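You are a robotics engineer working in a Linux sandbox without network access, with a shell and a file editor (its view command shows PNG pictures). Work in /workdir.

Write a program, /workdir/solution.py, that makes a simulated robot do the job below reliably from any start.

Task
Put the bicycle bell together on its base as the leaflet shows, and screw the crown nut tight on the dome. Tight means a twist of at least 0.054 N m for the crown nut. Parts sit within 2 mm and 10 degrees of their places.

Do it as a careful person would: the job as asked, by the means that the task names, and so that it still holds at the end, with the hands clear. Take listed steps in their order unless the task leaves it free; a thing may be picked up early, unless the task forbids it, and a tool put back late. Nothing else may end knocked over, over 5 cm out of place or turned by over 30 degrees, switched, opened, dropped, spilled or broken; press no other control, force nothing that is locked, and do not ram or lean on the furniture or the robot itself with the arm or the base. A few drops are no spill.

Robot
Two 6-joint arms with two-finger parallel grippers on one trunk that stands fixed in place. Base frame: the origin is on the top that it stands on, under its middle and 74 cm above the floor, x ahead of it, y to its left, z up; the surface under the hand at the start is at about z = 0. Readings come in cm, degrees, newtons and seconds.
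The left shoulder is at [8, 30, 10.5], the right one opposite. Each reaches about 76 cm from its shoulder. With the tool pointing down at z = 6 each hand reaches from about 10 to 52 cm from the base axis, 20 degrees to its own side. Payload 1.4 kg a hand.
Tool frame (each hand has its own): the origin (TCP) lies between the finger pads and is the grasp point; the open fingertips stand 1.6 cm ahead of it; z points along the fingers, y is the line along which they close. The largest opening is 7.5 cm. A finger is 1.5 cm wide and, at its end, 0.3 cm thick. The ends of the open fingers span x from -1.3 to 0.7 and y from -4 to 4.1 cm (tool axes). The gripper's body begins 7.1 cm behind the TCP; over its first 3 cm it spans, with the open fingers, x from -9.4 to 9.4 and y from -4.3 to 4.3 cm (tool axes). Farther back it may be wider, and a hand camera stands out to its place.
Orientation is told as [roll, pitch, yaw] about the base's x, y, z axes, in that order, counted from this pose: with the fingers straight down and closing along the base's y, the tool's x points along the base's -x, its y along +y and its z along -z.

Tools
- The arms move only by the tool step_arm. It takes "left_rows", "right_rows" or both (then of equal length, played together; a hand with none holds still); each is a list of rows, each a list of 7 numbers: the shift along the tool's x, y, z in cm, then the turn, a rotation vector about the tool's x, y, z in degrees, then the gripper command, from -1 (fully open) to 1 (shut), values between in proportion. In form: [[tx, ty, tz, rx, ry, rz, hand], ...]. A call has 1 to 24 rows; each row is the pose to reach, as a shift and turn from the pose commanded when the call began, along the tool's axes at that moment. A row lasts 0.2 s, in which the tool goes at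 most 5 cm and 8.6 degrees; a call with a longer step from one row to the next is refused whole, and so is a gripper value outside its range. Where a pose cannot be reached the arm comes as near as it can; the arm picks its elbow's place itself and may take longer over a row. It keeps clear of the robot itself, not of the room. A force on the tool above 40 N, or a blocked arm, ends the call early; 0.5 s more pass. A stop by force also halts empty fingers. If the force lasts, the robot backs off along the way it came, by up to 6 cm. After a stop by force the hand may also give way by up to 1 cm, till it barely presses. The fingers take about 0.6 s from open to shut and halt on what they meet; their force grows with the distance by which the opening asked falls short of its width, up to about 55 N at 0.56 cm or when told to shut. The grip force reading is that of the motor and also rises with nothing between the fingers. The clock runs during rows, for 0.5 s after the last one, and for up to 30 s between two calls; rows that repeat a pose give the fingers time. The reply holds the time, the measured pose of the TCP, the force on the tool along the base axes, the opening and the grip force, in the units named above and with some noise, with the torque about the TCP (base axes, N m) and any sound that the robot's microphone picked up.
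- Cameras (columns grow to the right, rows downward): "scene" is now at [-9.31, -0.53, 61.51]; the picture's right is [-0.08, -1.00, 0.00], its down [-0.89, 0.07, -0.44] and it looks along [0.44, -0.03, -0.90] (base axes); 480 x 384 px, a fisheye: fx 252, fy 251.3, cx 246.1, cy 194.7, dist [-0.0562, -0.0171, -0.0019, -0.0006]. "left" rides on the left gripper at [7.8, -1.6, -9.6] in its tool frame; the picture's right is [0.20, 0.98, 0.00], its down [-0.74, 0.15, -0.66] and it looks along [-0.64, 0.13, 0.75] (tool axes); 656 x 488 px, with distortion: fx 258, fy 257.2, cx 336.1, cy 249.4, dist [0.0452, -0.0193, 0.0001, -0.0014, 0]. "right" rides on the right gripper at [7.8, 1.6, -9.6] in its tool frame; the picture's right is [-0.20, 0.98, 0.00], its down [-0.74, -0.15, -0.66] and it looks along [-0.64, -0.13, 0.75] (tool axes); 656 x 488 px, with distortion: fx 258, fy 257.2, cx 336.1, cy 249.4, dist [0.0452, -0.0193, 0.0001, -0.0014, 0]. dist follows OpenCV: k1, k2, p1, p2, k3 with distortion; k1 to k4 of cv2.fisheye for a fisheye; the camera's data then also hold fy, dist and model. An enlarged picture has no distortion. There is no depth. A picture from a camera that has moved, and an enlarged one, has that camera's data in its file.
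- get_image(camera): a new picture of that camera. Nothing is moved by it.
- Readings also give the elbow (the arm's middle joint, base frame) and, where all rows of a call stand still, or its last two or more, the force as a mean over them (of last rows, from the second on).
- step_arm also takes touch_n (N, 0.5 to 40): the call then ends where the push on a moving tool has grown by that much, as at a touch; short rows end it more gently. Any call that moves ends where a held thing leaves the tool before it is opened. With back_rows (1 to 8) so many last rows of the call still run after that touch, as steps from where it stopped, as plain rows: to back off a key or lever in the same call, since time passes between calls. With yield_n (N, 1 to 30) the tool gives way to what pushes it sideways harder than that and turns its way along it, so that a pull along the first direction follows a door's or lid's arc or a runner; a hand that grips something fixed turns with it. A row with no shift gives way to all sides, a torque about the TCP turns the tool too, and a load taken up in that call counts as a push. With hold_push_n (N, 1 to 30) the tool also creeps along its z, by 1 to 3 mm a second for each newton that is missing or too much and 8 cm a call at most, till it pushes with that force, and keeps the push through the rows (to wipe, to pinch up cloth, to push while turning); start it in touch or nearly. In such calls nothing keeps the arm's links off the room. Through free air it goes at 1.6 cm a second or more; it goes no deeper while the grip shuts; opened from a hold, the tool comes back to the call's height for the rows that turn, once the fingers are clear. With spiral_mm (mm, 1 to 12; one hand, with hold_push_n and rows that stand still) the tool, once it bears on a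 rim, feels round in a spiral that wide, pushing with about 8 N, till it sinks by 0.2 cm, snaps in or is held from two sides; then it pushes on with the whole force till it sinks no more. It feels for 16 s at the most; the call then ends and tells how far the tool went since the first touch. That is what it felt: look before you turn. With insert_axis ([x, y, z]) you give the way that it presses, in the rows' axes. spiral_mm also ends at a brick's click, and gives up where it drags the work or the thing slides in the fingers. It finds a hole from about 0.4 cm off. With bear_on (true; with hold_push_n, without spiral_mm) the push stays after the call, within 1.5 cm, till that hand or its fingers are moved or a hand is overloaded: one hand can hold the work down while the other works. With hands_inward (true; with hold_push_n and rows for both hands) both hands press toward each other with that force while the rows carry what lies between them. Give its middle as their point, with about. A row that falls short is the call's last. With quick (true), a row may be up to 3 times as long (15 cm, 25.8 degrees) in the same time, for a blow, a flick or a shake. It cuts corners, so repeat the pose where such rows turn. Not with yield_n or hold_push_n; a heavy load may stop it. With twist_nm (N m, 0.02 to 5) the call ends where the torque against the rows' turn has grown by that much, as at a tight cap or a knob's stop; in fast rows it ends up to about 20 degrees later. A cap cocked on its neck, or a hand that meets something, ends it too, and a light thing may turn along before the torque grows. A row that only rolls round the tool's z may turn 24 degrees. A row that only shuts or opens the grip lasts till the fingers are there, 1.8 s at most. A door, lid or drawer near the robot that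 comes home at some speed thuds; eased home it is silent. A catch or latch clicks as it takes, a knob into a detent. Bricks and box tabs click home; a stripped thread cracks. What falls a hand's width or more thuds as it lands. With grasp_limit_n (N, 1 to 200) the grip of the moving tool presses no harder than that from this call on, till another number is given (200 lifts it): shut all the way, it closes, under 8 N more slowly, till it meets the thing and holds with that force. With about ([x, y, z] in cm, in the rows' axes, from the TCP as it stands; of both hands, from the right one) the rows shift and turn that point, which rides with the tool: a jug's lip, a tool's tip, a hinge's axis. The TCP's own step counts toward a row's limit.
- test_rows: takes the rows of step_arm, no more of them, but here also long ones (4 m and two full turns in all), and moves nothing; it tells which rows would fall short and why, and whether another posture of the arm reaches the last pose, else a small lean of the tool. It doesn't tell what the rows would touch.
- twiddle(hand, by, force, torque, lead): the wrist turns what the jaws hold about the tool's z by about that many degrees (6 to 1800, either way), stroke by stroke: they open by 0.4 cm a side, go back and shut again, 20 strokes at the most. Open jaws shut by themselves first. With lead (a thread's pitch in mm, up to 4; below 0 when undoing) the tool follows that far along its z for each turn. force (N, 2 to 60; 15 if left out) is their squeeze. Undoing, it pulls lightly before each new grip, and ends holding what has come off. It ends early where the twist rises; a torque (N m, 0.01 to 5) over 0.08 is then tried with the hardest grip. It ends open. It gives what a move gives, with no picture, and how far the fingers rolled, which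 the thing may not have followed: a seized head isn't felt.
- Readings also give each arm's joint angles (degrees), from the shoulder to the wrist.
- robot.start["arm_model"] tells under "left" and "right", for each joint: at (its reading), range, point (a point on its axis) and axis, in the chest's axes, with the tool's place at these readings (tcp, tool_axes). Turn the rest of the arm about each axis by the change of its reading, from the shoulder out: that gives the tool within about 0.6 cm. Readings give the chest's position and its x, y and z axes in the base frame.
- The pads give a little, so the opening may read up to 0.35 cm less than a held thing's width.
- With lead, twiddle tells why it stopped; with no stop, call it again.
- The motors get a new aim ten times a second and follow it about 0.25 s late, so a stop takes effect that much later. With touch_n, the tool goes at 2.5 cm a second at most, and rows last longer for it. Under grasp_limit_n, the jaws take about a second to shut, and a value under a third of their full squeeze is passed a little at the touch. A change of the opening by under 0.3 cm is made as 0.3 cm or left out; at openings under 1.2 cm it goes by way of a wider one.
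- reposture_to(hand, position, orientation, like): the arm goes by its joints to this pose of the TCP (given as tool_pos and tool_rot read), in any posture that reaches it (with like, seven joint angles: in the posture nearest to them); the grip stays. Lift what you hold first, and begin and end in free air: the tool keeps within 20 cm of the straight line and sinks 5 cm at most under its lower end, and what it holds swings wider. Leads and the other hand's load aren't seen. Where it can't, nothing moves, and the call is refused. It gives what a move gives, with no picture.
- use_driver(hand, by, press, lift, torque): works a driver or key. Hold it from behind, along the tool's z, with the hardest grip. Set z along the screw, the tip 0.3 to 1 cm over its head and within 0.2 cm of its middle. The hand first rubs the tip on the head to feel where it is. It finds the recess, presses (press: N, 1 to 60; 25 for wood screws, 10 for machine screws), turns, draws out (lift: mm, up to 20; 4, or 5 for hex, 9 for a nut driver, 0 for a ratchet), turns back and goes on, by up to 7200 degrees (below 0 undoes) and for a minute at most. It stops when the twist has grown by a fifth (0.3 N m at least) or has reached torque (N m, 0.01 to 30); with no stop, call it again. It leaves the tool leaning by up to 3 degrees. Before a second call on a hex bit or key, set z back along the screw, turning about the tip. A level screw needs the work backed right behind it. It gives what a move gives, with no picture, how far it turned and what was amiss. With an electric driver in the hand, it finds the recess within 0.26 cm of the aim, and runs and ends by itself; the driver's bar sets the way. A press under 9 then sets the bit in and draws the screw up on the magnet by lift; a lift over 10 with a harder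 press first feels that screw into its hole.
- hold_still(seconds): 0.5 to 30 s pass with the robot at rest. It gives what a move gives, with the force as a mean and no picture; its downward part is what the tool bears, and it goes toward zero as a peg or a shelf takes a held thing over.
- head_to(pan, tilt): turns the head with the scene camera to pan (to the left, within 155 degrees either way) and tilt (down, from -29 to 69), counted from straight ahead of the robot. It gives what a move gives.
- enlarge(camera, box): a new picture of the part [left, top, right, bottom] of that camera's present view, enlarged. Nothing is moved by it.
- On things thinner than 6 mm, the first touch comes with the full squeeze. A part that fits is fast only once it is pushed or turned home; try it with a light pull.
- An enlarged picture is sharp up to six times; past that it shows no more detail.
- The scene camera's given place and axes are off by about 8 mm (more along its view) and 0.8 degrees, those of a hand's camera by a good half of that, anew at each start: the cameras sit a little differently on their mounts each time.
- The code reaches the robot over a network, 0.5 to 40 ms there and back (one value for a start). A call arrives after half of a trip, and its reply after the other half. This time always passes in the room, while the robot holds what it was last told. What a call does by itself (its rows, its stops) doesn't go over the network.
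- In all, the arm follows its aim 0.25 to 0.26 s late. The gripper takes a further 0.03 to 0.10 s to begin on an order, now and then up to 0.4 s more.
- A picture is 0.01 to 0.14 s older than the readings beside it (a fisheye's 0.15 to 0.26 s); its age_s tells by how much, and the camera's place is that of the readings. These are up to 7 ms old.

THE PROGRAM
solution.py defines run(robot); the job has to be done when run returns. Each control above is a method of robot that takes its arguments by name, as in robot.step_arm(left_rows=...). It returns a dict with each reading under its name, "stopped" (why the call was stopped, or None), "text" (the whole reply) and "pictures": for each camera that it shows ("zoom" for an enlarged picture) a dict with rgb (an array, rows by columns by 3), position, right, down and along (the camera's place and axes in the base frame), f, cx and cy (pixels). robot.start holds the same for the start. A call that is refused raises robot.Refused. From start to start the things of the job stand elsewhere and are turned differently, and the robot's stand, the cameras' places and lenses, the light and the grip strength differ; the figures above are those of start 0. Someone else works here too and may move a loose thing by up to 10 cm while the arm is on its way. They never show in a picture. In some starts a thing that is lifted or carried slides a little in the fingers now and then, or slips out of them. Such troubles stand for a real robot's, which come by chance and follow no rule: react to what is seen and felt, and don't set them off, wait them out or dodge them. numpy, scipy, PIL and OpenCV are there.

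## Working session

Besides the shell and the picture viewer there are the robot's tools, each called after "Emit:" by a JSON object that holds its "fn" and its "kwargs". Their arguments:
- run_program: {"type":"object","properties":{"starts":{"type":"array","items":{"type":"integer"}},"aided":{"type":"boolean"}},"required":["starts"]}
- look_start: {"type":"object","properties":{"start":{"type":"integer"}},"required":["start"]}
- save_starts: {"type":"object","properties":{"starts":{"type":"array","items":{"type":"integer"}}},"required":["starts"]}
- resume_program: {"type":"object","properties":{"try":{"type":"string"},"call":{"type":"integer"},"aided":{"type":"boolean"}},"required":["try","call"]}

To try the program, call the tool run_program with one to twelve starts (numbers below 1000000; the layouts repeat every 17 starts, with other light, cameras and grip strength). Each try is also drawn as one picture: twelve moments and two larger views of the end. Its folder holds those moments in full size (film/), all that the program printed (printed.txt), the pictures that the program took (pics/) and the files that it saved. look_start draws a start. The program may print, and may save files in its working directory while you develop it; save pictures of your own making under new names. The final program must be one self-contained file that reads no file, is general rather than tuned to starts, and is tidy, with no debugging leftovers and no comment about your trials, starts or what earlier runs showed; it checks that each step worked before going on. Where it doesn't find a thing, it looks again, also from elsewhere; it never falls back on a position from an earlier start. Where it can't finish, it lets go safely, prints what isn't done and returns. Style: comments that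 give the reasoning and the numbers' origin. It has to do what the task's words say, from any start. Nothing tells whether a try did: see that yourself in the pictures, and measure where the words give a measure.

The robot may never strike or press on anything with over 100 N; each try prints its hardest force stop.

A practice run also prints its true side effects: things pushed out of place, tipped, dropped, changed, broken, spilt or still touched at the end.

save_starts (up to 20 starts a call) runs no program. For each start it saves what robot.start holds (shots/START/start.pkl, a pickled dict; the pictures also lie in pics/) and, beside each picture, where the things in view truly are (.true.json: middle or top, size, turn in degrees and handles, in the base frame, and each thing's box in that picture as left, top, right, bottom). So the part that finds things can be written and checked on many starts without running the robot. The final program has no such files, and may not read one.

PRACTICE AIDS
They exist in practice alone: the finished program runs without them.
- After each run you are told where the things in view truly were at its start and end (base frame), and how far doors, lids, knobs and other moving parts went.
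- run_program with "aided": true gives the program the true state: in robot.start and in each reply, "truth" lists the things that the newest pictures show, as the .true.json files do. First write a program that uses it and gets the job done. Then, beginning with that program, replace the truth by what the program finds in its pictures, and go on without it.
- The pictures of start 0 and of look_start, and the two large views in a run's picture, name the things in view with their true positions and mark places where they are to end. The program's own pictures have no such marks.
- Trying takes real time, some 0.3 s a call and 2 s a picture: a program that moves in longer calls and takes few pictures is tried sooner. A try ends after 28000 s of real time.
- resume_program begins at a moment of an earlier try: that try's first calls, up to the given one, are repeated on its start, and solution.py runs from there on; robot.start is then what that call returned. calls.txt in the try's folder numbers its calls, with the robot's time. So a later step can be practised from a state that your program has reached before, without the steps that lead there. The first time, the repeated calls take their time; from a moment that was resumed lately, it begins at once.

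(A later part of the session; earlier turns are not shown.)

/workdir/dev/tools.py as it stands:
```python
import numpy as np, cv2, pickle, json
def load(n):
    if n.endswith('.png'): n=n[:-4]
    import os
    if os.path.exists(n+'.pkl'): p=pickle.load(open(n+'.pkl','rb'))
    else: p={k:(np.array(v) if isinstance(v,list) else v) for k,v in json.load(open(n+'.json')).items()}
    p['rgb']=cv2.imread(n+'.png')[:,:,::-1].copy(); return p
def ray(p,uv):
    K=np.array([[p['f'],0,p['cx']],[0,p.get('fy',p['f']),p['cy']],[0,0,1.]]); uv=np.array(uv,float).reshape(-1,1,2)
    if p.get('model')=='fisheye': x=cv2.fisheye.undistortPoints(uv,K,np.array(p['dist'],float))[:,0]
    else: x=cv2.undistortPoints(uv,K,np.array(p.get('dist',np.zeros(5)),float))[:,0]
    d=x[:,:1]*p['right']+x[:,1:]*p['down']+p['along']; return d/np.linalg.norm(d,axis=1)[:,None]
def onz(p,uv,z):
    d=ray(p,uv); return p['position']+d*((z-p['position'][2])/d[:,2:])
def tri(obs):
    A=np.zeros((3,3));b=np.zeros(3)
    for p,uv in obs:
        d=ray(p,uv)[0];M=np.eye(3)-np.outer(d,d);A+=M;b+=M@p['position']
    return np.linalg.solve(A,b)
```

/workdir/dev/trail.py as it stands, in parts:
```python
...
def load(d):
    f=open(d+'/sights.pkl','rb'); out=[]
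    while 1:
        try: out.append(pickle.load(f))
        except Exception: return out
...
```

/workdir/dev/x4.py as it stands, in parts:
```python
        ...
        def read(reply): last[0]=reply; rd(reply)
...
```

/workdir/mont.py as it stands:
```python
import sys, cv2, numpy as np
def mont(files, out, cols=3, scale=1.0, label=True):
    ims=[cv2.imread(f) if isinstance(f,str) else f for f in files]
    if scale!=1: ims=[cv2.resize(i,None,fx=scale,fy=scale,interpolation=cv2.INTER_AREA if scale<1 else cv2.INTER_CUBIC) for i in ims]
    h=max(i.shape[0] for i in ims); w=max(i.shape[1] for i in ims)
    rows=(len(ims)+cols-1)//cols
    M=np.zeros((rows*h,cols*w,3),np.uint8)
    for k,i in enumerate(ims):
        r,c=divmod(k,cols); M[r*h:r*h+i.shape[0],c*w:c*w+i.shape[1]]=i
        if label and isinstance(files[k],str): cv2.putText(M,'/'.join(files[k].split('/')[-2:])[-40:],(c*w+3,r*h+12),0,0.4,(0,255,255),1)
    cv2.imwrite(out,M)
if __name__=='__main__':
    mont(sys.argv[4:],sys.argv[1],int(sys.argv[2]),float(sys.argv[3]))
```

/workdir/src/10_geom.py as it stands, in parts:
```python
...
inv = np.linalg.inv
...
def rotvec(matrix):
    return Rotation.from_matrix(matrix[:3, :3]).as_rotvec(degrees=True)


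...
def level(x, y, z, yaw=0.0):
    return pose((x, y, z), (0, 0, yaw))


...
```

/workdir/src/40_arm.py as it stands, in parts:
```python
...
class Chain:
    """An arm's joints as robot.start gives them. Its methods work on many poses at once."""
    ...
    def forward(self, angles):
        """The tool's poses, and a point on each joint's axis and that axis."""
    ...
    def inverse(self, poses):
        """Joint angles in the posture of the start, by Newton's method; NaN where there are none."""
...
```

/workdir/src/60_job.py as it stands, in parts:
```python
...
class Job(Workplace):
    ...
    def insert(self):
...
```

```bash
cd /workdir; cut -c1-200 runs/021_start123/log.txt; head -31 runs/021_start128/log.txt | cut -c1-200
```

```text
right [ 0.2 24.9 72.7 81.8 90.   0.6]
right [-25.  25.  70.  70.  90.   0.] True ik [-0.1  0.1 -0.5  0.7  0.1 -0.2] read [-0.1  0.  -0.5  0.6  0.  -0.1] F [ 2.  -0.4  0.7] [-0.1 -0.4  0.2] [ 42.2 -47.   14.1] None
right [-25.  25.  70.  76.  90.   0.] True ik [-0.   0.4 -0.7  0.4  0.1 -0.1] read [ 0.   0.3 -0.6  0.3  0.1 -0.1] F [ 0.6 -0.3 -0.1] [-0.2 -0.4  0.1] [ 40.1 -45.9  13.9] None
right [-25.  25.  70.  80.  90.   0.] True ik [ 0.2  0.2 -0.4  0.2  0.1  0.1] read [ 0.2  0.3 -0.5  0.2  0.1  0.1] F [-1.3  0.5 -1.3] [-0.5 -0.6  0.4] [ 38.5 -45.1  14. ] None
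right [-25.  25.  70.  84.  90.   0.] True ik [ 0.1  0.3 -0.6 -1.3  0.2  0.1] read [ 0.1  0.3 -0.6 -1.3  0.2  0.1] F [-1.6  0.1 -0.2] [-0.5 -0.7 -0.2] [ 37.6 -44.7  14.1] None
right [-25.  25.  70.  87.  90.   0.] True ik [ 0.1  0.3 -0.8 -4.2  0.   0. ] read [ 0.2  0.4 -0.8 -4.1  0.   0.1] F [-0.1 -0.2 -0.6] [-1.5 -2.4 -0.2] [ 37.7 -44.7  14.2] None
right [-25.  25.  70.  70.  90. -60.] True ik [ 0.2  0.2 -0.5  0.5  0.1  0.7] read [ 0.3  0.2 -0.5  0.5  0.1  0.7] F [-0.7  0.6 -0.3] [-0.2  0.  -0.2] [ 42.6 -51.1  14.6] None
right [-25.  25.  70.  76.  90. -60.] True ik [ 0.1  0.1 -0.2  0.2  0.2  0.1] read [ 0.1  0.  -0.1  0.1  0.2  0.1] F [ 0.9 -0.7  0.7] [-0.1  0.1  0.2] [ 40.4 -50.2  14.2] None
right [-25.  25.  70.  80.  90. -60.] True ik [ 0.2 -0.2  0.1 -0.1  0.1  0.2] read [ 0.3 -0.1  0.2 -0.2  0.1  0.3] F [-0.8 -0.3 -1.2] [-0.2  0.1  0. ] [ 38.9 -49.4  14.2] None
right [-25.  25.  70.  84.  90. -60.] True ik [ 0.1 -0.1  0.1 -1.1  0.1  0.3] read [ 0.1 -0.2  0.3 -1.3  0.1  0.3] F [-0.4 -0.5  0.6] [-0.5 -0.4  0.2] [ 37.7 -48.9  14.2] None
right [-25.  25.  70.  87.  90. -60.] True ik [-0.   0.  -0.  -4.1  0.1  0.3] read [ 0.   0.1 -0.1 -4.1  0.1  0.3] F [ 0.1 -0.9 -0.3] [-0.9 -2.   0. ] [ 37.7 -49.   14.2] None
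right [-25.  38.  48.  70.  90.   0.] True ik [ 0.2 -0.2  0.2 -0.1  0.   0.1] read [ 0.1 -0.2  0.3 -0.1  0.   0. ] F [ 0.9 -0.2  0.4] [ 0.3  0.4 -0.1] [ 49.5 -50.2  15.3] None
right [-25.  38.  48.  76.  90.   0.] True ik [ 0.1 -0.2  0.6 -0.6 -0.  -0. ] read [ 0.1 -0.1  0.5 -0.5  0.   0. ] F [ 2.  -0.8  0.1] [-0.2 -0.3 -0.2] [ 47.3 -49.2  14.7] None
right [-25.  38.  48.  80.  90.   0.] True ik [ 0.2 -0.2  0.2 -0.2  0.2  0. ] read [ 0.2 -0.2  0.1 -0.1  0.2  0. ] F [-0.6  0.7 -0.1] [-0.2  0.4 -0.1] [ 45.8 -48.4  14.7] None
right [-25.  38.  48.  84.  90.   0.] True ik [ 0.1 -0.5  1.3 -3.3  0.1  0. ] read [ 0.2 -0.6  1.4 -3.4  0.1  0. ] F [ 0.4 -0.3 -0.2] [-0.9 -1.4 -0.2] [ 45.1 -48.1  14.4] None
right [-25.  38.  48.  87.  90.   0.] True ik [ 0.   0.  -0.1 -6.5  0.   0. ] read [ 0.1  0.  -0.1 -6.5  0.   0.1] F [ 0.  -0.3 -0.5] [-1.8 -3.5  0.2] [ 45.5 -48.4  14.6] None
right [-25.  38.  48.  70.  90. -60.] True ik [ 0.1 -0.4  0.5 -0.1  0.   0.2] read [ 0.2 -0.3  0.5 -0.1  0.   0.3] F [-2.5  1.3 -1.9] [ 0.1 -0.3  0.1] [ 49.7 -54.4  16.2] None
right [-25.  38.  48.  76.  90. -60.] True ik [ 0.1 -0.6  1.2 -0.8  0.2  0.2] read [ 0.1 -0.5  1.  -0.7  0.1  0.3] F [ 1.5 -1.   0.9] [-0.2  0.1 -0.2] [ 47.5 -53.5  15.4] None
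right [-25.  38.  48.  80.  90. -60.] True ik [-0.   0.1 -0.6 -0.2  0.2  0.3] read [ 0.   0.2 -0.7 -0.2  0.1  0.2] F [-2.6  1.7 -1.3] [-0.2 -0.5  0.2] [ 46.2 -53.   15.4] None
right [-25.  38.  48.  84.  90. -60.] True ik [ 0.   0.5 -1.5 -3.6  0.1  0. ] read [ 0.   0.4 -1.3 -3.8  0.1  0. ] F [-2.8  0.7 -1.4] [-1.5 -2.3 -0.1] [ 46.3 -53.   15.5] None
right [-25.  38.  48.  87.  90. -60.] True ik [ 0.1  0.1 -0.5 -6.5  0.2 -0. ] read [ 0.1  0.1 -0.4 -6.5  0.2  0. ] F [-2.6  2.  -1.9] [-1.5 -3.6 -0.1] [ 46.  -52.8  15.2] None
right [-25.  50.  38.  70.  90.   0.] True ik [ 0.   0.3 -0.1 -0.1 -0.1  0. ] read [ 0.   0.2  0.  -0.3 -0.1  0. ] F [-3.1  0.9 -0.8] [ 0.1 -0.1  0. ] [ 52.7 -51.7  10.2] None
right [-25.  50.  38.  76.  90.   0.] True ik [-0.1 -0.3  1.  -0.7 -0.  -0. ] read [-0.1 -0.3  1.  -0.7  0.  -0.1] F [ 1.2 -1.   0.3] [ 0.1 -0.1  0.3] [ 50.3 -50.8   9.8] None
right [-25.  50.  38.  80.  90.   0.] True ik [-0.  -0.6  1.4 -2.8  0.1 -0. ] read [ 0.  -0.5  1.2 -2.7  0.1  0. ] F [0.6 0.  0.5] [-0.8 -0.9  0. ] [ 49.5 -50.3   9.8] None
right [-25.  50.  38.  84.  90.   0.] True ik [ 0.   0.2 -0.3 -6.9  0.1  0. ] read [ 0.   0.3 -0.4 -7.   0.1  0. ] F [-2.7  1.5 -1.8] [-1.8 -3.9  0. ] [ 50.  -50.5   9.9] None
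right [-25.  50.  38.  87.  90.   0.] True ik [ 0.   0.2 -0.1 -9.9  0.1  0.1] read [ 0.1  0.3 -0.3 -9.7  0.1  0. ] F [ 0.6 -0.1 -1.6] [-2.2 -5.  -0.6] [ 49.9 -50.5   9.9] None
right [-25.  50.  38.  70.  90. -60.] True ik [ 0.1 -0.2  0.4 -0.2 -0.1  0.3] read [ 0.1 -0.1  0.4 -0.1 -0.1  0.3] F [-1.9  2.  -1. ] [-0.2 -0.2  0.3] [ 52.8 -55.9  11.1] None
right [-25.  50.  38.  76.  90. -60.] True ik [ 0.1 -0.8  2.2 -1.3  0.2  0.3] read [ 0.1 -0.8  2.1 -1.3  0.2  0.3] F [ 0.9 -0.8  0.1] [ 0.   0.3 -0.3] [ 50.5 -54.9  10.3] None
right [-25.  50.  38.  80.  90. -60.] True ik [ 0.1 -1.2  2.6 -2.8  0.1  0.2] read [ 0.2 -1.1  2.4 -2.7  0.1  0.3] F [-2.9  0.8 -0.7] [-0.3 -0.4  0.1] [ 49.5 -54.4  10.3] None
right [-25.  50.  38.  84.  90. -60.] True ik [ 0.1 -1.   2.1 -6.1  0.2  0.2] read [ 0.1 -1.   2.2 -6.2  0.2  0.2] F [-1.5  1.4 -2.5] [-1.3 -2.5 -0.3] [ 49.4 -54.4  10.3] None
right [-25.  50.  38.  87.  90. -60.] True ik [ 0.1 -0.8  1.9 -9.   0.2  0.3] read [ 0.  -0.9  2.1 -9.2  0.2  0.3] F [-2.2  1.5 -1.5] [-2.4 -4.3  0. ] [ 49.4 -54.4  10.2] None
left [ 0.3 24.7 76.1 78.8 89.9  0.4]
left [25. 25. 70. 70. 90. -0.] True ik [ 0.1  0.4 -0.6  0.3 -0.1  0.2] read [ 0.1  0.4 -0.6  0.3 -0.1  0.2] F [-1.5  1.9  0.1] [-0.1  0.1  0.1] [42.4 12.9 13.9] None
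left [25. 25. 70. 76. 90. -0.] True ik [-0.1  0.3 -0.8  0.2 -0.1  0.1] read [-0.2  0.4 -0.9  0.3 -0.1  0.1] F [-1.1  0.4 -0.6] [ 0.  -0.2  0.1] [40.2 14.1 14. ] None
left [25. 25. 70. 80. 90. -0.] True ik [-0.2  0.7 -1.4  0.7 -0.1 -0.2] read [-0.2  0.7 -1.3  0.6 -0.1 -0.2] F [-0.7 -0.1 -0.9] [-0.3  0.2  0. ] [38.7 14.9 14.1] None
left [25. 25. 70. 84. 90. -0.] True ik [-0.2  0.5 -0.9  0.6 -0.2 -0.2] read [-0.2  0.5 -0.9  0.6 -0.2 -0.2] F [ 2.  -1.2  0. ] [0.  0.1 0.1] [37.  15.6 14.2] None
left [25. 25. 70. 87. 90. -0.] True ik [-0.3  0.1 -0.4 -0.2 -0.2 -0.3] read [-0.3  0.1 -0.4 -0.2 -0.2 -0.3] F [ 1.4 -1.   0.3] [-0.2 -0.1  0.1] [36.  16.1 14.5] None
left [25. 25. 70. 70. 90. 60.] True ik [-0.1 -0.1 -0.2  0.5 -0.1 -0.4] read [-0.1 -0.1 -0.2  0.5 -0.1 -0.4] F [0.2 0.7 0.3] [ 0.1 -0.3 -0.4] [42.5  8.8 14.6] None
left [25. 25. 70. 76. 90. 60.] True ik [-0.   0.2 -0.7  0.4 -0.  -0.1] read [ 0.   0.2 -0.7  0.4  0.  -0.1] F [-0.8 -0.6 -0.7] [-0.2 -0.5 -0.1] [40.4  9.7 14.3] None
left [25. 25. 70. 80. 90. 60.] True ik [ 0.1  0.1 -0.5  0.1  0.  -0.1] read [ 0.1  0.2 -0.5  0.1  0.  -0.1] F [ 0.4  0.  -0.2] [-0.1 -0.1 -0.2] [38.9 10.4 14.2] None
left [25. 25. 70. 84. 90. 60.] True ik [-0.  -0.2  0.5 -0.5 -0.1 -0.1] read [ 0.  -0.1  0.4 -0.5 -0.1 -0.1] F [1.6 0.  0.7] [0.  0.1 0.3] [37.3 11.2 14.1] None
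left [25. 25. 70. 87. 90. 60.] True ik [ 0.2 -0.2  0.2 -0.4 -0.1 -0.1] read [ 0.2 -0.1  0.1 -0.3  0.  -0.1] F [ 1.2 -0.1 -0.3] [-0.2  0.3  0.2] [36.2 11.6 14.3] None
left [25. 38. 48. 70. 90. -0.] True ik [ 0.1  0.8 -1.8  0.8 -0.1  0.3] read [ 0.1  0.8 -1.8  0.9 -0.1  0.3] F [ 3.  -2.6  0.7] [ 0.2  0.2 -0.1] [49.7  9.5 15.4] None
left [25. 38. 48. 76. 90. -0.] True ik [ 0.1  0.2 -0.5 -0.  -0.   0.3] read [ 0.1  0.3 -0.6  0.   0.   0.3] F [-1.8  1.2 -1.6] [ 0.3 -0.4  0. ] [47.4 10.6 14.8] None
left [25. 38. 48. 80. 90. -0.] True ik [-0.   0.1  0.3 -0.5 -0.   0.3] read [ 0.   0.1  0.3 -0.5  0.   0.2] F [ 2.  -0.2  0.1] [-0.1 -0.2  0.1] [45.8 11.4 14.4] None
left [25. 38. 48. 84. 90. -0.] True ik [-0.  -0.2  0.5 -0.3  0.  -0. ] read [ 0.  -0.1  0.5 -0.3  0.  -0.1] F [-1.3  1.5 -0.8] [-0.1 -0.1  0.2] [44.2 12.2 14.5] None
left [25. 38. 48. 87. 90. -0.] True ik [-0.1 -0.3  0.7 -1.6 -0.1 -0.1] read [ 0.  -0.3  0.7 -1.6 -0.1 -0.1] F [ 2.  -1.6  0.9] [-0.4 -0.3  0. ] [43.4 12.6 14.5] None
left [25. 38. 48. 70. 90. 60.] True ik [ 0.   0.   0.1  0.2 -0.1 -0.1] read [ 0.   0.   0.1  0.2 -0.1 -0.1] F [1.7 0.  0.5] [ 0.1  0.  -0.1] [49.6  5.4 16. ] None
left [25. 38. 48. 76. 90. 60.] True ik [-0.  -0.5  0.8 -0.4 -0.2 -0.1] read [ 0.  -0.4  0.8 -0.4 -0.1 -0.2] F [-1.8  0.5  0.1] [ 0.  -0.1  0.1] [47.4  6.5 15.5] None
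left [25. 38. 48. 80. 90. 60.] True ik [ 0.1 -0.4  0.8 -0.5 -0.1 -0.1] read [ 0.1 -0.5  0.9 -0.6 -0.1 -0.2] F [1.6 0.  0.6] [-0.3  0.3 -0.1] [45.9  7.1 15.1] None
left [25. 38. 48. 84. 90. 60.] True ik [ 0.1 -0.4  0.4 -0.2  0.   0.1] read [ 0.1 -0.3  0.2 -0.2  0.   0.1] F [ 0.4  0.5 -1.1] [-0.3 -0.2  0. ] [44.5  7.8 15.1] None
left [25. 38. 48. 87. 90. 60.] True ik [-0.1 -0.1  0.  -1.5 -0.2 -0. ] read [-0.1 -0.2  0.2 -1.6 -0.2  0. ] F [ 0.9 -1.1  0.2] [-0.2 -1.1  0.4] [44.   8.1 15. ] None
left [25. 50. 38. 70. 90. -0.] True ik [ 0.  -0.2 -0.2  0.4  0.4  0.4] read [ 0.  -0.2 -0.2  0.4  0.3  0.4] F [-2.5  1.5 -0.6] [-0.3 -0.6  0.7] [52.5  8.4 10.6] None
left [25. 50. 38. 76. 90. -0.] True ik [-0.1 -0.1 -0.3  0.2  0.   0. ] read [-0.1  0.1 -0.7  0.4  0.   0. ] F [-2.3  1.9 -0.3] [-0.3 -0.1  0.1] [50.4  9.4 10.2] None
left [25. 50. 38. 80. 90. -0.] True ik [-0.2  0.1 -0.3  0.1 -0.  -0.1] read [-0.2  0.  -0.1  0.   0.   0. ] F [-1.   1.   0.6] [0.1 0.  0.3] [48.9 10.2 10. ] None
left [25. 50. 38. 84. 90. -0.] True ik [-0.   0.1 -0.3 -0.7 -0.1 -0. ] read [ 0.   0.2 -0.4 -0.6 -0.1  0. ] F [ 0.7 -0.3 -0.9] [-0.2 -0.2  0.1] [47.6 10.6 10. ] None
left [25. 50. 38. 87. 90. -0.] True ik [-0.1  0.  -0.4 -3.4 -0.1 -0.1] read [-0.1  0.2 -0.7 -3.3 -0.1  0. ] F [ 0.9 -1.4  0.3] [-0.9 -2.   0. ] [47.5 10.7 10. ] None
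left [25. 50. 38. 70. 90. 60.] True ik [ 0.  -0.7  1.3 -0.7 -0.1 -0.2] read [ 0.1 -0.6  1.2 -0.7 -0.1 -0.2] F [-1.6  0.6 -0.5] [-0.3  0.1 -0.5] [52.7  3.9 11.2] None
left [25. 50. 38. 76. 90. 60.] True ik [-0.1 -0.1 -0.   0.  -0.3 -0.3] read [-0.1  0.1 -0.3  0.2 -0.2 -0.2] F [ 1.9 -0.4  0. ] [ 0.2 -0.4  0.1] [50.6  5.  10.7] None
left [25. 50. 38. 80. 90. 60.] True ik [-0.1 -0.1  0.4 -0.3 -0.3 -0.2] read [ 0.  -0.1  0.4 -0.4 -0.3 -0.1] F [ 1.9 -1.9  0.4] [0.3 0.3 0. ] [49.1  5.7 10.3] None
left [25. 50. 38. 84. 90. 60.] True ik [-0.1 -0.7  1.4 -0.9 -0.2 -0.1] read [-0.1 -0.6  1.3 -0.8 -0.3 -0.2] F [-2.4  0.9 -0.2] [-0.3 -0.3 -0.3] [47.6  6.5 10.2] None
left [25. 50. 38. 87. 90. 60.] True ik [ 0.  -0.5  0.8 -3.2 -0.  -0.1] read [ 0.  -0.4  0.7 -3.1 -0.1 -0.2] F [-1.7  1.1 -1.9] [-0.9 -1.3  0. ] [47.4  6.5 10.2] None
right [ 0.2 24.9 72.8 81.9 89.8  0.4]
right [-25.  25.  70.  70.  90.   0.] True ik [-0.  -0.   0.1  0.   0.1 -0.1] read [ 0.   0.   0.1  0.   0.1 -0.1] F [-0.4  0.8 -0.3] [0.  0.2 0.1] [ 42.2 -46.9  13.9] None
right [-25.  25.  70.  76.  90.   0.] True ik [-0.  -0.  -0.  -0.2  0.2 -0. ] read [ 0.   0.   0.  -0.2  0.2  0. ] F [0.8 0.  0.6] [ 0.1 -0.2 -0.3] [ 40.  -45.9  13.8] None
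right [-25.  25.  70.  80.  90.   0.] True ik [-0.1  0.   0.1 -0.1  0.1 -0.1] read [-0.1  0.   0.1 -0.1  0.1  0. ] F [ 0.8 -0.3  0.5] [0.1 0.  0.3] [ 38.4 -45.2  13.9] None
right [-25.  25.  70.  84.  90.   0.] True ik [ 0.   0.2 -0.5  0.3  0.2  0. ] read [ 0.   0.1 -0.3  0.2  0.2  0. ] F [ 0.2 -0.1  0.4] [ 0.  -0.3  0. ] [ 36.9 -44.5  14.3] None
right [-25.  25.  70.  87.  90.   0.] True ik [-0.1  0.  -0.1 -0.4 -0.  -0.1] read [-0.1  0.  -0.2 -0.4  0.   0. ] F [ 0.6 -0.7  1.1] [-0.3 -0.5 -0.1] [ 35.9 -44.   14.4] None
right [-25.  25.  70.  70.  90. -60.] True ik [-0.   0.1 -0.   0.   0.   0.1] read [ 0.   0.1 -0.1  0.1  0.   0.1] F [1.1 0.3 0.4] [0.2 0.1 0. ] [ 42.6 -51.3  14.5] None
right [-25.  25.  70.  76.  90. -60.] True ik [ 0.1  0.  -0.2 -0.   0.1  0.2] read [ 0.1  0.   0.  -0.1  0.1  0.1] F [-1.7  0.4 -0.9] [-0.2  0.1  0.1] [ 40.4 -50.2  14.2] None
right [-25.  25.  70.  80.  90. -60.] True ik [ 0.   0.1 -0.2  0.   0.   0. ] read [ 0.1  0.1 -0.2  0.   0.1  0.1] F [-1.1  0.1 -1.2] [-0.3  0.   0. ] [ 38.9 -49.5  14.2] None
right [-25.  25.  70.  84.  90. -60.] True ik [ 0.1  0.1 -0.1  0.1  0.1  0.2] read [ 0.1  0.1 -0.1  0.1  0.2  0.1] F [ 0.7 -1.1  0.3] [0.2 0.2 0. ] [ 37.3 -48.7  14.2] None
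right [-25.  25.  70.  87.  90. -60.] True ik [-0.  -0.1  0.1 -0.4  0.   0.1] read [ 0.  -0.1  0.  -0.4  0.   0.1] F [0.8 0.1 0.1] [-0.2 -0.2 -0.3] [ 36.3 -48.3  14.3] None
right [-25.  38.  48.  70.  90.   0.] True ik [-0.   0.1 -0.5  0.4 -0.2 -0.4] read [ 0.   0.1 -0.5  0.4 -0.2 -0.3] F [-2.4  1.1 -0.9] [ 0.2 -0.1 -0.2] [ 49.5 -50.3  15.4] None
right [-25.  38.  48.  76.  90.   0.] True ik [-0.   0.1 -0.3  0.1 -0.  -0.1] read [-0.1  0.  -0.1 -0.1 -0.1 -0.2] F [-1.5  0.9 -0.4] [ 0.1 -0.2  0. ] [ 47.3 -49.3  14.8] None
right [-25.  38.  48.  80.  90.   0.] True ik [ 0.   0.  -0.1  0.1  0.1 -0.2] read [ 0.   0.  -0.1  0.   0.  -0.2] F [-0.3  0.4 -0.9] [ 0.4  0.  -0.1] [ 45.7 -48.5  14.7] None
right [-25.  38.  48.  84.  90.   0.] True ik [-0.1 -0.2  0.4 -0.3 -0.1 -0.2] read [-0.1 -0.2  0.5 -0.4 -0.1 -0.2] F [ 1.4 -1.4  0.9] [ 0.   0.  -0.2] [ 44.2 -47.8  14.5] None
right [-25.  38.  48.  87.  90.   0.] True ik [ 0.  -0.  -0.  -1.6  0.1 -0.1] read [ 0.   0.   0.  -1.7  0.1 -0.1] F [-0.9  0.8 -0.7] [-0.6 -1.  -0.1] [ 43.6 -47.6  14.6] None
right [-25.  38.  48.  70.  90. -60.] True ik [0.  0.  0.2 0.  0.1 0.3] read [0.  0.  0.2 0.  0.  0.3] F [-0.7  0.7 -1.2] [ 0.2  0.1 -0.3] [ 49.7 -54.6  16.1] None
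right [-25.  38.  48.  76.  90. -60.] True ik [-0.1 -0.2  0.4 -0.3 -0.   0.2] read [-0.1 -0.2  0.5 -0.4  0.   0.1] F [ 1.8 -0.6  0.6] [ 0.2  0.  -0.4] [ 47.5 -53.6  15.4] None
right [-25.  38.  48.  80.  90. -60.] True ik [-0.   0.1 -0.3  0.2  0.1  0.1] read [ 0.   0.  -0.2  0.1  0.1  0.1] F [-1.7  1.1 -0.9] [ 0.1 -0.5  0.1] [ 46.  -52.9  15.2] None
right [-25.  38.  48.  84.  90. -60.] True ik [ 0.   0.3 -0.8  0.5  0.1  0.1] read [ 0.   0.3 -0.8  0.5  0.1  0.2] F [-1.6  1.7 -1.3] [-0.1  0.1  0.1] [ 44.6 -52.2  15.1] None
right [-25.  38.  48.  87.  90. -60.] True ik [-0.1  0.2 -0.2 -1.7  0.1  0.2] read [-0.1  0.1 -0.2 -1.7  0.1  0.1] F [ 1.7 -0.8  0. ] [-0.3 -1.   0.2] [ 44.  -52.   14.9] None
right [-25.  50.  38.  70.  90.   0.] True ik [-0.1  0.7 -1.4  1.  -0.1 -0.2] read [-0.1  0.6 -1.3  0.9 -0.1 -0.3] F [-1.   0.9  0.8] [ 0.1 -0.3 -0.2] [ 52.6 -51.8  10.4] None
right [-25.  50.  38.  76.  90.   0.] True ik [ 0.  -0.5  1.1 -0.7  0.   0. ] read [ 0.  -0.5  1.  -0.7  0.   0.1] F [ 1.4 -0.9 -0.1] [0.1 0.1 0.2] [ 50.3 -50.6   9.9] None
right [-25.  50.  38.  80.  90.   0.] True ik [ 0.   0.1 -0.5  0.3 -0.   0. ] read [ 0.   0.  -0.3  0.2  0.   0.1] F [-1.9  1.2  0.3] [ 0.1 -0.3  0.3] [ 48.8 -50.   10. ] None
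right [-25.  50.  38.  84.  90.   0.] True ik [-0.   0.   0.1 -0.5  0.1  0.1] read [-0.1 -0.1  0.3 -0.5  0.1  0.1] F [-2.8  0.6 -1.5] [-0.1 -0.3  0.2] [ 47.3 -49.3   9.8] None
right [-25.  50.  38.  87.  90.   0.] True ik [ 0.  -0.3  0.6 -3.2  0.1  0.1] read [ 0.  -0.2  0.4 -3.1  0.2  0.1] F [ 3.6 -1.8 -0.2] [-0.8 -1.2  0.1] [ 47.1 -49.2   9.9] None
right [-25.  50.  38.  70.  90. -60.] True ik [ 0.  -0.3  0.4 -0.   0.1  0. ] read [ 0.  -0.2  0.2  0.1  0.1  0. ] F [-0.4  0.7 -1.3] [-0.1  0.3 -0.4] [ 52.8 -56.   11.2] None
right [-25.  50.  38.  76.  90. -60.] True ik [ 0.  -0.6  1.2 -0.6  0.1  0. ] read [ 0.  -0.5  1.1 -0.5  0.1  0.1] F [ 2.  -0.4  1.1] [-0.1  0.3 -0.1] [ 50.5 -55.   10.6] None
right [-25.  50.  38.  80.  90. -60.] True ik [ 0.  -0.7  1.1 -0.5  0.2  0.1] read [ 0.  -0.7  1.1 -0.6  0.1  0.1] F [-1.3  1.1 -0.9] [0.2 0.  0.2] [ 49.  -54.3  10.4] None
right [-25.  50.  38.  84.  90. -60.] True ik [ 0.1 -0.8  1.4 -0.9  0.   0.1] read [ 0.1 -0.8  1.5 -0.9  0.1  0.1] F [-3.9  0.8 -0.9] [ 0.3 -0.2 -0.3] [ 47.6 -53.5  10.2] None
right [-25.  50.  38.  87.  90. -60.] True ik [-0.1 -0.7  1.4 -3.  -0.1  0.1] read [ 0.  -0.7  1.4 -3.   0.   0.1] F [ 1.3  0.4 -0.3] [-0.5 -1.3 -0.1] [ 47.2 -53.4  10.2] None
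```

```bash
cd /workdir && cat > dev/t2.py <<'E'
exec(open('dev/env.py').read())
sys.path.insert(0,'dev'); from trail import load as ld
import matplotlib; 
E
python3 dev/t2.py; cat > dev/t2.py <<'E'
exec(open('dev/env.py').read())
sys.path.insert(0,'dev'); from trail import load as ld
BX={0:(33,-2),1:(28,-7),2:(33,-7),3:(28,-2),4:(33,-2),5:(33,-12),6:(33,-12),7:(33,8),8:(23,-12),9:(28,-7),10:(28,-7),11:(33,3),12:(33,-2),13:(33,-2),14:(33,8),15:(33,8),16:(23,3)}
def data(d):
    n=int(d.split('start')[1]); S=ld(d); st=pickle.load(open(f'shots/{n%17}/start.pkl','rb')); bell=level(*BX[n%17],7.2); out={}
    for side in('left','right'):
        ch=Chain(st,side); R=[s for s in S if s[0]==side and s[6]>.66]
        q=np.array([s[1] for s in R]); T=np.array([bell@inv(s[3])@s[2] for s in R]); t=np.array([s[7][-1][2] for s in R])
        out[side]=(ch,q,T,t,R)
    return out
if __name__=='__main__':
  for d in sys.argv[1:]:
    for side,(ch,q,T,t,R) in data(d).items():
        qt=ch.inverse(T); print(d,side,len(q)); last=None
        for a,b,tt,TT in zip(q,qt,t,T):
            if last is None or np.abs(a-last).max()>6:
                F=ch.forward(a)[0][0]
                print(f'{tt:6.0f}',a.round(0),(b-a).round(1),'dpos',(TT[:3,3]-F[:3,3]).round(2),'drot',rotvec(TT@inv(F)).round(1)); last=a
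E
python3 dev/t2.py runs/020_start123 runs/020_start128
```

```text
runs/020_start123 left 34
    37 [39. -0. 94. 66. 88. -6.] [-0.7  2.1 -2.1  3.4  1.6  2.3] dpos [ 0.   0.8 -0.2] drot [2.8 2.2 3.3]
    40 [ 59.  10.  85.  74. 101.  54.] [-1.   1.8 -1.5  3.   1.6  2. ] dpos [ 0.6  0.9 -0.4] drot [3.1 0.5 3.3]
    44 [ 40.  13.  80.  74.  77. -53.] [-0.6  2.3 -2.5  3.7  1.7  2.2] dpos [ 0.1  1.  -0.3] drot [3.5 2.3 3.1]
    47 [49. 22. 73. 76. 90. 16.] [-1.1  2.5 -3.   4.   1.6  2. ] dpos [ 0.5  1.  -0.2] drot [3.5 1.3 3.2]
    80 [ 34.  23.  82.  67.  81. -59.] [-0.6  2.3 -2.9  3.8  1.7  2.3] dpos [-0.   1.  -0.2] drot [3.1 2.1 3.1]
   103 [50. 33. 61. 82. 88. 47.] [-0.8  2.3 -2.8  3.8  2.   2.2] dpos [ 0.6  0.9 -0.4] drot [3.7 0.6 3. ]
   113 [50. 32. 69. 76. 88. 48.] [-0.9  2.3 -2.8  3.8  2.1  2.1] dpos [ 0.7  1.  -0.4] drot [3.9 0.6 3.1]
   121 [50. 33. 61. 82. 88. 48.] [-0.9  2.4 -3.1  3.9  2.1  2.2] dpos [ 0.7  0.9 -0.4] drot [3.8 0.6 3.2]
   136 [ 23.  23.  86.  62.  82. -55.] [-0.   3.1 -4.3  4.6  1.8  2.7] dpos [-0.1  0.5 -0.1] drot [2.9 2.8 2.9]
   156 [40. 36. 57. 82. 80. 47.] [-0.6  3.  -4.4  4.6  2.   2.4] dpos [ 0.4  0.7 -0.3] drot [3.7 1.6 3.1]
   168 [43. 38. 60. 80. 87. 50.] [-0.8  2.7 -3.9  4.3  2.   2.4] dpos [ 0.6  0.9 -0.3] drot [3.6 1.  3.3]
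   188 [ 40.  10. 100.  61.  82. -53.] [-1.   2.1 -2.1  3.3  1.7  2. ] dpos [ 0.1  1.1 -0.1] drot [3.3 1.8 3.2]
   220 [ 17.  -1. 102.  69.  68. -75.] [-0.5  2.3 -2.1  2.8  1.4  2.5] dpos [-0.2  0.7 -0.3] drot [2.2 3.5 3. ]
   285 [66. -4. 96. 79. 92. 32.] [-1.4  1.2 -0.3  2.5  1.9  1.6] dpos [ 0.7  1.1 -0.4] drot [ 3.7 -0.1  3.2]
   305 [ 45.  18.  89.  62.  84. -33.] [-0.9  2.  -2.1  3.3  1.6  2. ] dpos [ 0.2  1.1 -0.2] drot [3.3 1.5 3.1]
runs/020_start123 right 32
    63 [ 34.  12.  82.  77.  78. -55.] [-0.8  5.8 -6.4  7.6  2.  -5.9] dpos [ 0.6 -1.1 -0.4] drot [-5.3  3.5  4.8]
    66 [46. 13. 84. 72. 91. 21.] [-2.   5.4 -5.5  7.2  1.4 -7. ] dpos [ 0.9 -2.  -0.5] drot [-6.8  3.6  4.8]
    68 [ 49.  -8. 101.  63.  99.  33.] [-2.7  4.6 -2.7  4.9  0.7 -7.7] dpos [ 0.9 -2.1 -1.2] drot [-8.1  3.   4.2]
    71 [ 30.  -5. 103.  64.  79. -33.] [-0.9  5.2 -4.   5.7  1.5 -6.1] dpos [ 0.5 -1.2 -0.8] drot [-5.5  3.5  4.5]
   103 [  6.   4.  98.  76.  66. -94.] [ 0.5  5.2 -5.   5.7  1.1 -4.1] dpos [ 0.2 -0.  -0.4] drot [-1.6  4.1  4.3]
   156 [ 79. -27. 121.  64. 105.  53.] [ -6.2   2.3   0.8   2.8  -0.1 -11.6] dpos [ 2.2 -2.7 -1.5] drot [-9.5 -1.3  4.4]
   220 [ 51.  27.  68.  77.  87. -42.] [-1.7  5.8 -7.   8.4  1.8 -6.8] dpos [ 1.2 -1.7 -0.5] drot [-6.8  2.8  5. ]
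   229 [ 50.  27.  75.  71.  86. -43.] [-1.8  5.7 -6.8  8.4  1.9 -6.8] dpos [ 1.3 -1.8 -0.5] drot [-6.7  2.7  4.9]
   262 [ 50.  27.  69.  77.  86. -42.] [-1.9  5.7 -6.8  8.2  1.9 -6.8] dpos [ 1.3 -1.8 -0.5] drot [-6.6  2.6  4.8]
   280 [ 41.  12.  85.  65.  69. -56.] [-1.6  5.5 -5.6  7.7  1.5 -6.8] dpos [ 1.  -1.5 -1.1] drot [-5.6  2.   4.2]
   437 [ 60.  39.  56.  79.  79. -85.] [-2.2  6.2 -8.   9.6  2.1 -7.3] dpos [ 1.6 -1.9 -1.1] drot [-6.8  1.2  4.9]
runs/020_start128 left 35
    37 [56.  1. 93. 66. 94. 10.] [ 2.2 -0.9  0.6 -1.3  0.5  1.6] dpos [-0.8 -0.9  0.2] drot [-1.5 -0.8 -0.5]
    39 [ 67.  18.  75.  83. 104.  66.] [ 1.9 -0.3  0.7 -1.7 -0.   1.9] dpos [-0.9 -1.  -0.1] drot [-1.6 -0.4 -0.1]
    44 [ 49.  15.  78.  77.  81. -39.] [ 1.7 -1.4  1.7 -2.5  0.2  1.3] dpos [-0.6 -0.9  0.1] drot [-1.5 -1.3 -0.4]
    47 [57. 28. 65. 84. 92. 27.] [ 1.2 -0.9  1.6 -2.3 -0.4  1.1] dpos [-0.6 -0.8 -0.1] drot [-1.7 -0.6 -0.2]
    75 [ 42.  25.  81.  71.  84. -47.] [ 1.  -1.9  2.4 -2.8 -0.1  0.9] dpos [-0.4 -0.7  0.1] drot [-1.6 -1.5 -0.2]
   106 [ 30. -10. 111.  70.  71. -57.] [ 1.3 -2.4  1.5 -2.1 -0.1  1.2] dpos [-0.3 -0.6  0.3] drot [-1.6 -2.1 -0.3]
   156 [ 55.  26.  66.  71.  78. -32.] [ 1.4 -1.2  2.  -2.8  0.4  0.9] dpos [-0.6 -0.8  0.1] drot [-1.5 -1.2 -0.4]
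   189 [ 65.  28.  73.  72. 110.  63.] [ 1.6 -0.4  1.  -1.7 -0.1  1.5] dpos [-0.9 -0.9 -0.2] drot [-1.5 -0.3 -0.2]
   195 [ 51.  36.  61.  78.  70. -67.] [ 1.2 -1.8  3.1 -3.7  0.2  1. ] dpos [-0.5 -0.8 -0. ] drot [-1.5 -1.3 -0.3]
   200 [ 43.  23.  70.  82.  88. -16.] [ 1.3 -1.8  2.5 -2.9 -0.2  1. ] dpos [-0.5 -0.8 -0. ] drot [-1.8 -1.3 -0.3]
   208 [ 36.  31.  66.  84.  82. -84.] [ 1.  -2.   2.6 -3.  -0.1  1.2] dpos [-0.3 -0.7  0.2] drot [-1.4 -1.8  0.1]
   241 [  6.  -1. 100.  81.  69. -83.] [-0.1 -2.8  1.8 -2.  -0.8 -0. ] dpos [-0.1 -0.2  0.4] drot [-1.1 -2.8  0.1]
   292 [ 65.   2.  94.  84.  82. -84.] [ 2.2 -0.5  0.6 -2.3 -0.2  2.3] dpos [-0.8 -1.  -0.1] drot [-1.8 -0.6  0.1]
   304 [ 60.   1. 115.  55.  71. -58.] [ 2.  -1.1  1.1 -2.5  0.3  1.7] dpos [-0.7 -0.8  0.1] drot [-1.7 -1.  -0.4]
   328 [ 65.  11. 101.  48.  97.  20.] [ 1.9 -0.6  0.9 -1.6  0.5  1.4] dpos [-0.9 -0.8  0. ] drot [-1.4 -0.6 -0.5]
   417 [ 55.  26.  66.  71.  78. -32.] [ 1.5 -1.3  2.2 -3.   0.4  1. ] dpos [-0.7 -0.8 -0. ] drot [-1.5 -1.1 -0.5]
   448 [ 64.  19.  76.  67. 102.  33.] [ 1.8 -0.5  1.1 -1.8  0.3  1.3] dpos [-0.9 -0.9 -0.1] drot [-1.4 -0.6 -0.6]
   454 [ 51.  36.  60.  78.  70. -67.] [ 1.3 -1.9  3.2 -3.8  0.3  1. ] dpos [-0.5 -0.8 -0. ] drot [-1.6 -1.4 -0.3]
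   458 [ 44.  23.  70.  82.  86. -31.] [ 1.3 -2.1  2.9 -3.2 -0.3  1. ] dpos [-0.6 -0.8 -0. ] drot [-2.  -1.4 -0.3]
   466 [ 36.  31.  67.  84.  83. -83.] [ 1.  -2.2  3.  -3.2 -0.3  0.8] dpos [-0.3 -0.7  0.1] drot [-1.6 -1.7 -0.2]
   525 [ 46.  21.  81.  64.  75. -41.] [ 1.2 -1.7  2.3 -2.9  0.2  0.8] dpos [-0.5 -0.7  0.1] drot [-1.6 -1.5 -0.4]
   545 [ 64.  19.  76.  68. 102.  33.] [ 1.8 -0.6  1.1 -1.8  0.3  1.3] dpos [-0.9 -0.9 -0.1] drot [-1.5 -0.5 -0.5]
   570 [ 43.  23.  69.  82.  88. -17.] [ 1.3 -1.9  2.5 -2.8 -0.2  1. ] dpos [-0.5 -0.8  0. ] drot [-1.7 -1.4 -0.3]
   579 [ 29.  31.  76.  76.  69. -91.] [ 0.6 -2.4  3.2 -3.5 -0.4  0.5] dpos [-0.1 -0.5  0.2] drot [-1.6 -2.1 -0.1]
   640 [ 45.  25.  75.  62.  80. -27.] [ 1.1 -1.9  2.7 -3.1  0.2  0.7] dpos [-0.5 -0.7  0.1] drot [-1.5 -1.5 -0.4]
   644 [ 48.  47.  39.  83.  72. -54.] [ 0.8 -3.4  6.1 -5.1  0.2  0.7] dpos [-0.4 -0.6  0. ] drot [-1.5 -1.4 -0.1]
   665 [ 64.  19.  77.  67. 102.  33.] [ 1.7 -0.5  0.9 -1.6  0.2  1.1] dpos [-0.9 -0.8 -0. ] drot [-1.3 -0.4 -0.6]
   687 [ 44.  23.  70.  82.  86. -31.] [ 1.2 -2.1  2.9 -3.2 -0.4  0.9] dpos [-0.5 -0.8 -0. ] drot [-2.  -1.4 -0.3]
   695 [ 29.  31.  76.  76.  69. -91.] [ 0.6 -2.5  3.1 -3.4 -0.2  0.5] dpos [-0.1 -0.5  0.3] drot [-1.4 -2.1 -0.1]
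runs/020_start128 right 33
    56 [ 29. -22. 112.  71.  85. -15.] [-0.2  2.3 -1.9  2.7  2.5 -1.9] dpos [ 0.2 -0.9  0. ] drot [-4.1  1.2  0.9]
    58 [ 57. -13. 107.  74. 100.  58.] [-1.   1.6 -1.2  2.4  2.5 -2.8] dpos [ 0.7 -1.2 -0.1] drot [-4.4 -0.6  1.3]
    62 [ 30.  -7. 102.  74.  74. -57.] [-0.1  2.2 -2.   2.8  2.5 -1.9] dpos [ 0.3 -0.8 -0.1] drot [-3.6  0.8  1.2]
    66 [ 44.  -1. 101.  72.  88.  15.] [-0.6  2.2 -2.2  3.2  2.5 -2.4] dpos [ 0.6 -1.1  0.1] drot [-4.1  0.4  1.5]
   106 [ 57.  10.  92.  75.  87. -31.] [-0.5  1.7 -1.7  3.1  2.7 -2.6] dpos [ 0.8 -1.1  0.1] drot [-4.1 -0.7  2. ]
   116 [ 57.  10.  98.  68.  87. -31.] [-0.8  1.6 -1.7  3.1  2.9 -2.7] dpos [ 0.9 -1.2  0.1] drot [-4.1 -0.9  1.8]
   137 [ 50. -25. 133.  63.  82. -38.] [-1.1  1.8 -1.1  2.6  2.9 -2.8] dpos [ 0.7 -1.3  0.1] drot [-4.3 -0.6  1.3]
   169 [  51.    7.   90.   83.   80. -112.] [-0.5  2.  -2.3  3.3  3.  -2.3] dpos [ 0.7 -0.9 -0. ] drot [-4.  -0.5  1.9]
   173 [ 35.  22.  78.  75.  66. -83.] [-0.1  2.5 -3.5  4.2  2.8 -2. ] dpos [ 0.3 -0.8 -0.2] drot [-3.8  0.4  1.6]
   176 [ 38.  16.  86.  74.  79. -80.] [-0.2  2.4 -3.1  3.8  2.8 -2. ] dpos [ 0.5 -0.9  0.1] drot [-4.   0.4  1.6]
   222 [ 24.   2.  96.  73.  84. -19.] [ 0.3  2.3 -2.6  3.2  2.5 -1.6] dpos [ 0.1 -0.7  0.1] drot [-3.6  1.4  1.6]
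   230 [  8. -15. 129.  49.  71. -48.] [ 0.4  2.4 -2.   2.5  2.5 -1.2] dpos [-0.  -0.6 -0.2] drot [-3.   2.1  0.9]
   233 [ 21.  -9. 124.  58.  81. -52.] [-0.2  2.3 -2.1  2.7  2.4 -1.9] dpos [ 0.2 -0.8  0.1] drot [-3.3  1.5  1.4]
   273 [  16.    6.  109.   64.   80. -103.] [ 0.1  2.4 -2.9  3.3  2.4 -1.6] dpos [ 0.2 -0.6  0.1] drot [-3.   1.8  1.7]
   314 [ 26. -41. 125.  78.  71. -46.] [-1.4  2.4 -0.9  2.   2.1 -3.1] dpos [ 0.3 -1.1 -0.2] drot [-3.7  1.1  0.9]
   427 [47. 12. 85. 72. 88.  3.] [-0.4  2.1 -2.5  3.5  2.5 -2.2] dpos [ 0.5 -1.1 -0.1] drot [-4.2  0.   1.4]
   433 [  45.   23.   75.   80.   80. -104.] [-0.1  2.2 -3.1  3.8  3.1 -1.9] dpos [ 0.5 -0.8  0. ] drot [-4.  -0.3  1.8]
   438 [ 28.   7.  98.  62.  68. -60.] [ 0.1  2.4 -2.7  3.6  2.5 -1.9] dpos [ 0.2 -0.7 -0.3] drot [-3.7  1.   1.3]
   486 [ 39. -35. 138.  59.  71. -46.] [-1.7  2.4 -1.1  2.5  2.2 -3.7] dpos [ 0.5 -1.2 -0.3] drot [-4.   0.1  1.1]
   507 [  51.    7.   90.   83.   80. -112.] [-0.5  2.1 -2.4  3.4  3.  -2.3] dpos [ 0.7 -0.9 -0. ] drot [-4.  -0.5  1.8]
   511 [ 51.  10.  87.  78.  80. -67.] [-0.4  2.  -2.3  3.5  2.8 -2.4] dpos [ 0.7 -1.  -0. ] drot [-4.1 -0.4  1.8]
   515 [ 44.  27.  71.  72.  83. -29.] [ 0.   2.4 -3.5  4.1  2.6 -2. ] dpos [ 0.4 -0.8 -0. ] drot [-4.   0.   1.7]
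   534 [ 28.   7.  98.  62.  68. -59.] [ 0.   2.2 -2.6  3.5  2.5 -1.8] dpos [ 0.2 -0.8 -0.2] drot [-3.7  0.9  1.2]
   558 [  38.   17.   88.   81.   67. -112.] [-0.1  2.5 -3.2  3.8  3.1 -2. ] dpos [ 0.5 -0.8 -0.1] drot [-3.7  0.1  2.1]
   623 [ 51.  10.  87.  77.  80. -67.] [-0.4  2.1 -2.3  3.5  2.8 -2.3] dpos [ 0.7 -1.  -0. ] drot [-4.1 -0.4  1.7]
   627 [  51.    7.   90.   83.   80. -112.] [-0.4  2.1 -2.2  3.3  2.9 -2.3] dpos [ 0.7 -0.8 -0.1] drot [-4.  -0.5  1.9]
   655 [ 30.   7. 107.  41.  88.   2.] [ 0.2  1.9 -2.2  3.2  2.6 -1.7] dpos [ 0.1 -0.8 -0.3] drot [-4.1  1.   0.7]
   677 [ 35.  14.  82.  84.  66. -99.] [ 0.   2.5 -3.4  3.9  3.  -2. ] dpos [ 0.4 -0.8 -0.1] drot [-3.7  0.2  2. ]Traceback (most recent call last):
  File "/workdir/dev/t2.py", line 3, in <module>
    import matplotlib;
    ^^^^^^^^^^^^^^^^^
ModuleNotFoundError: No module named 'matplotlib'
```

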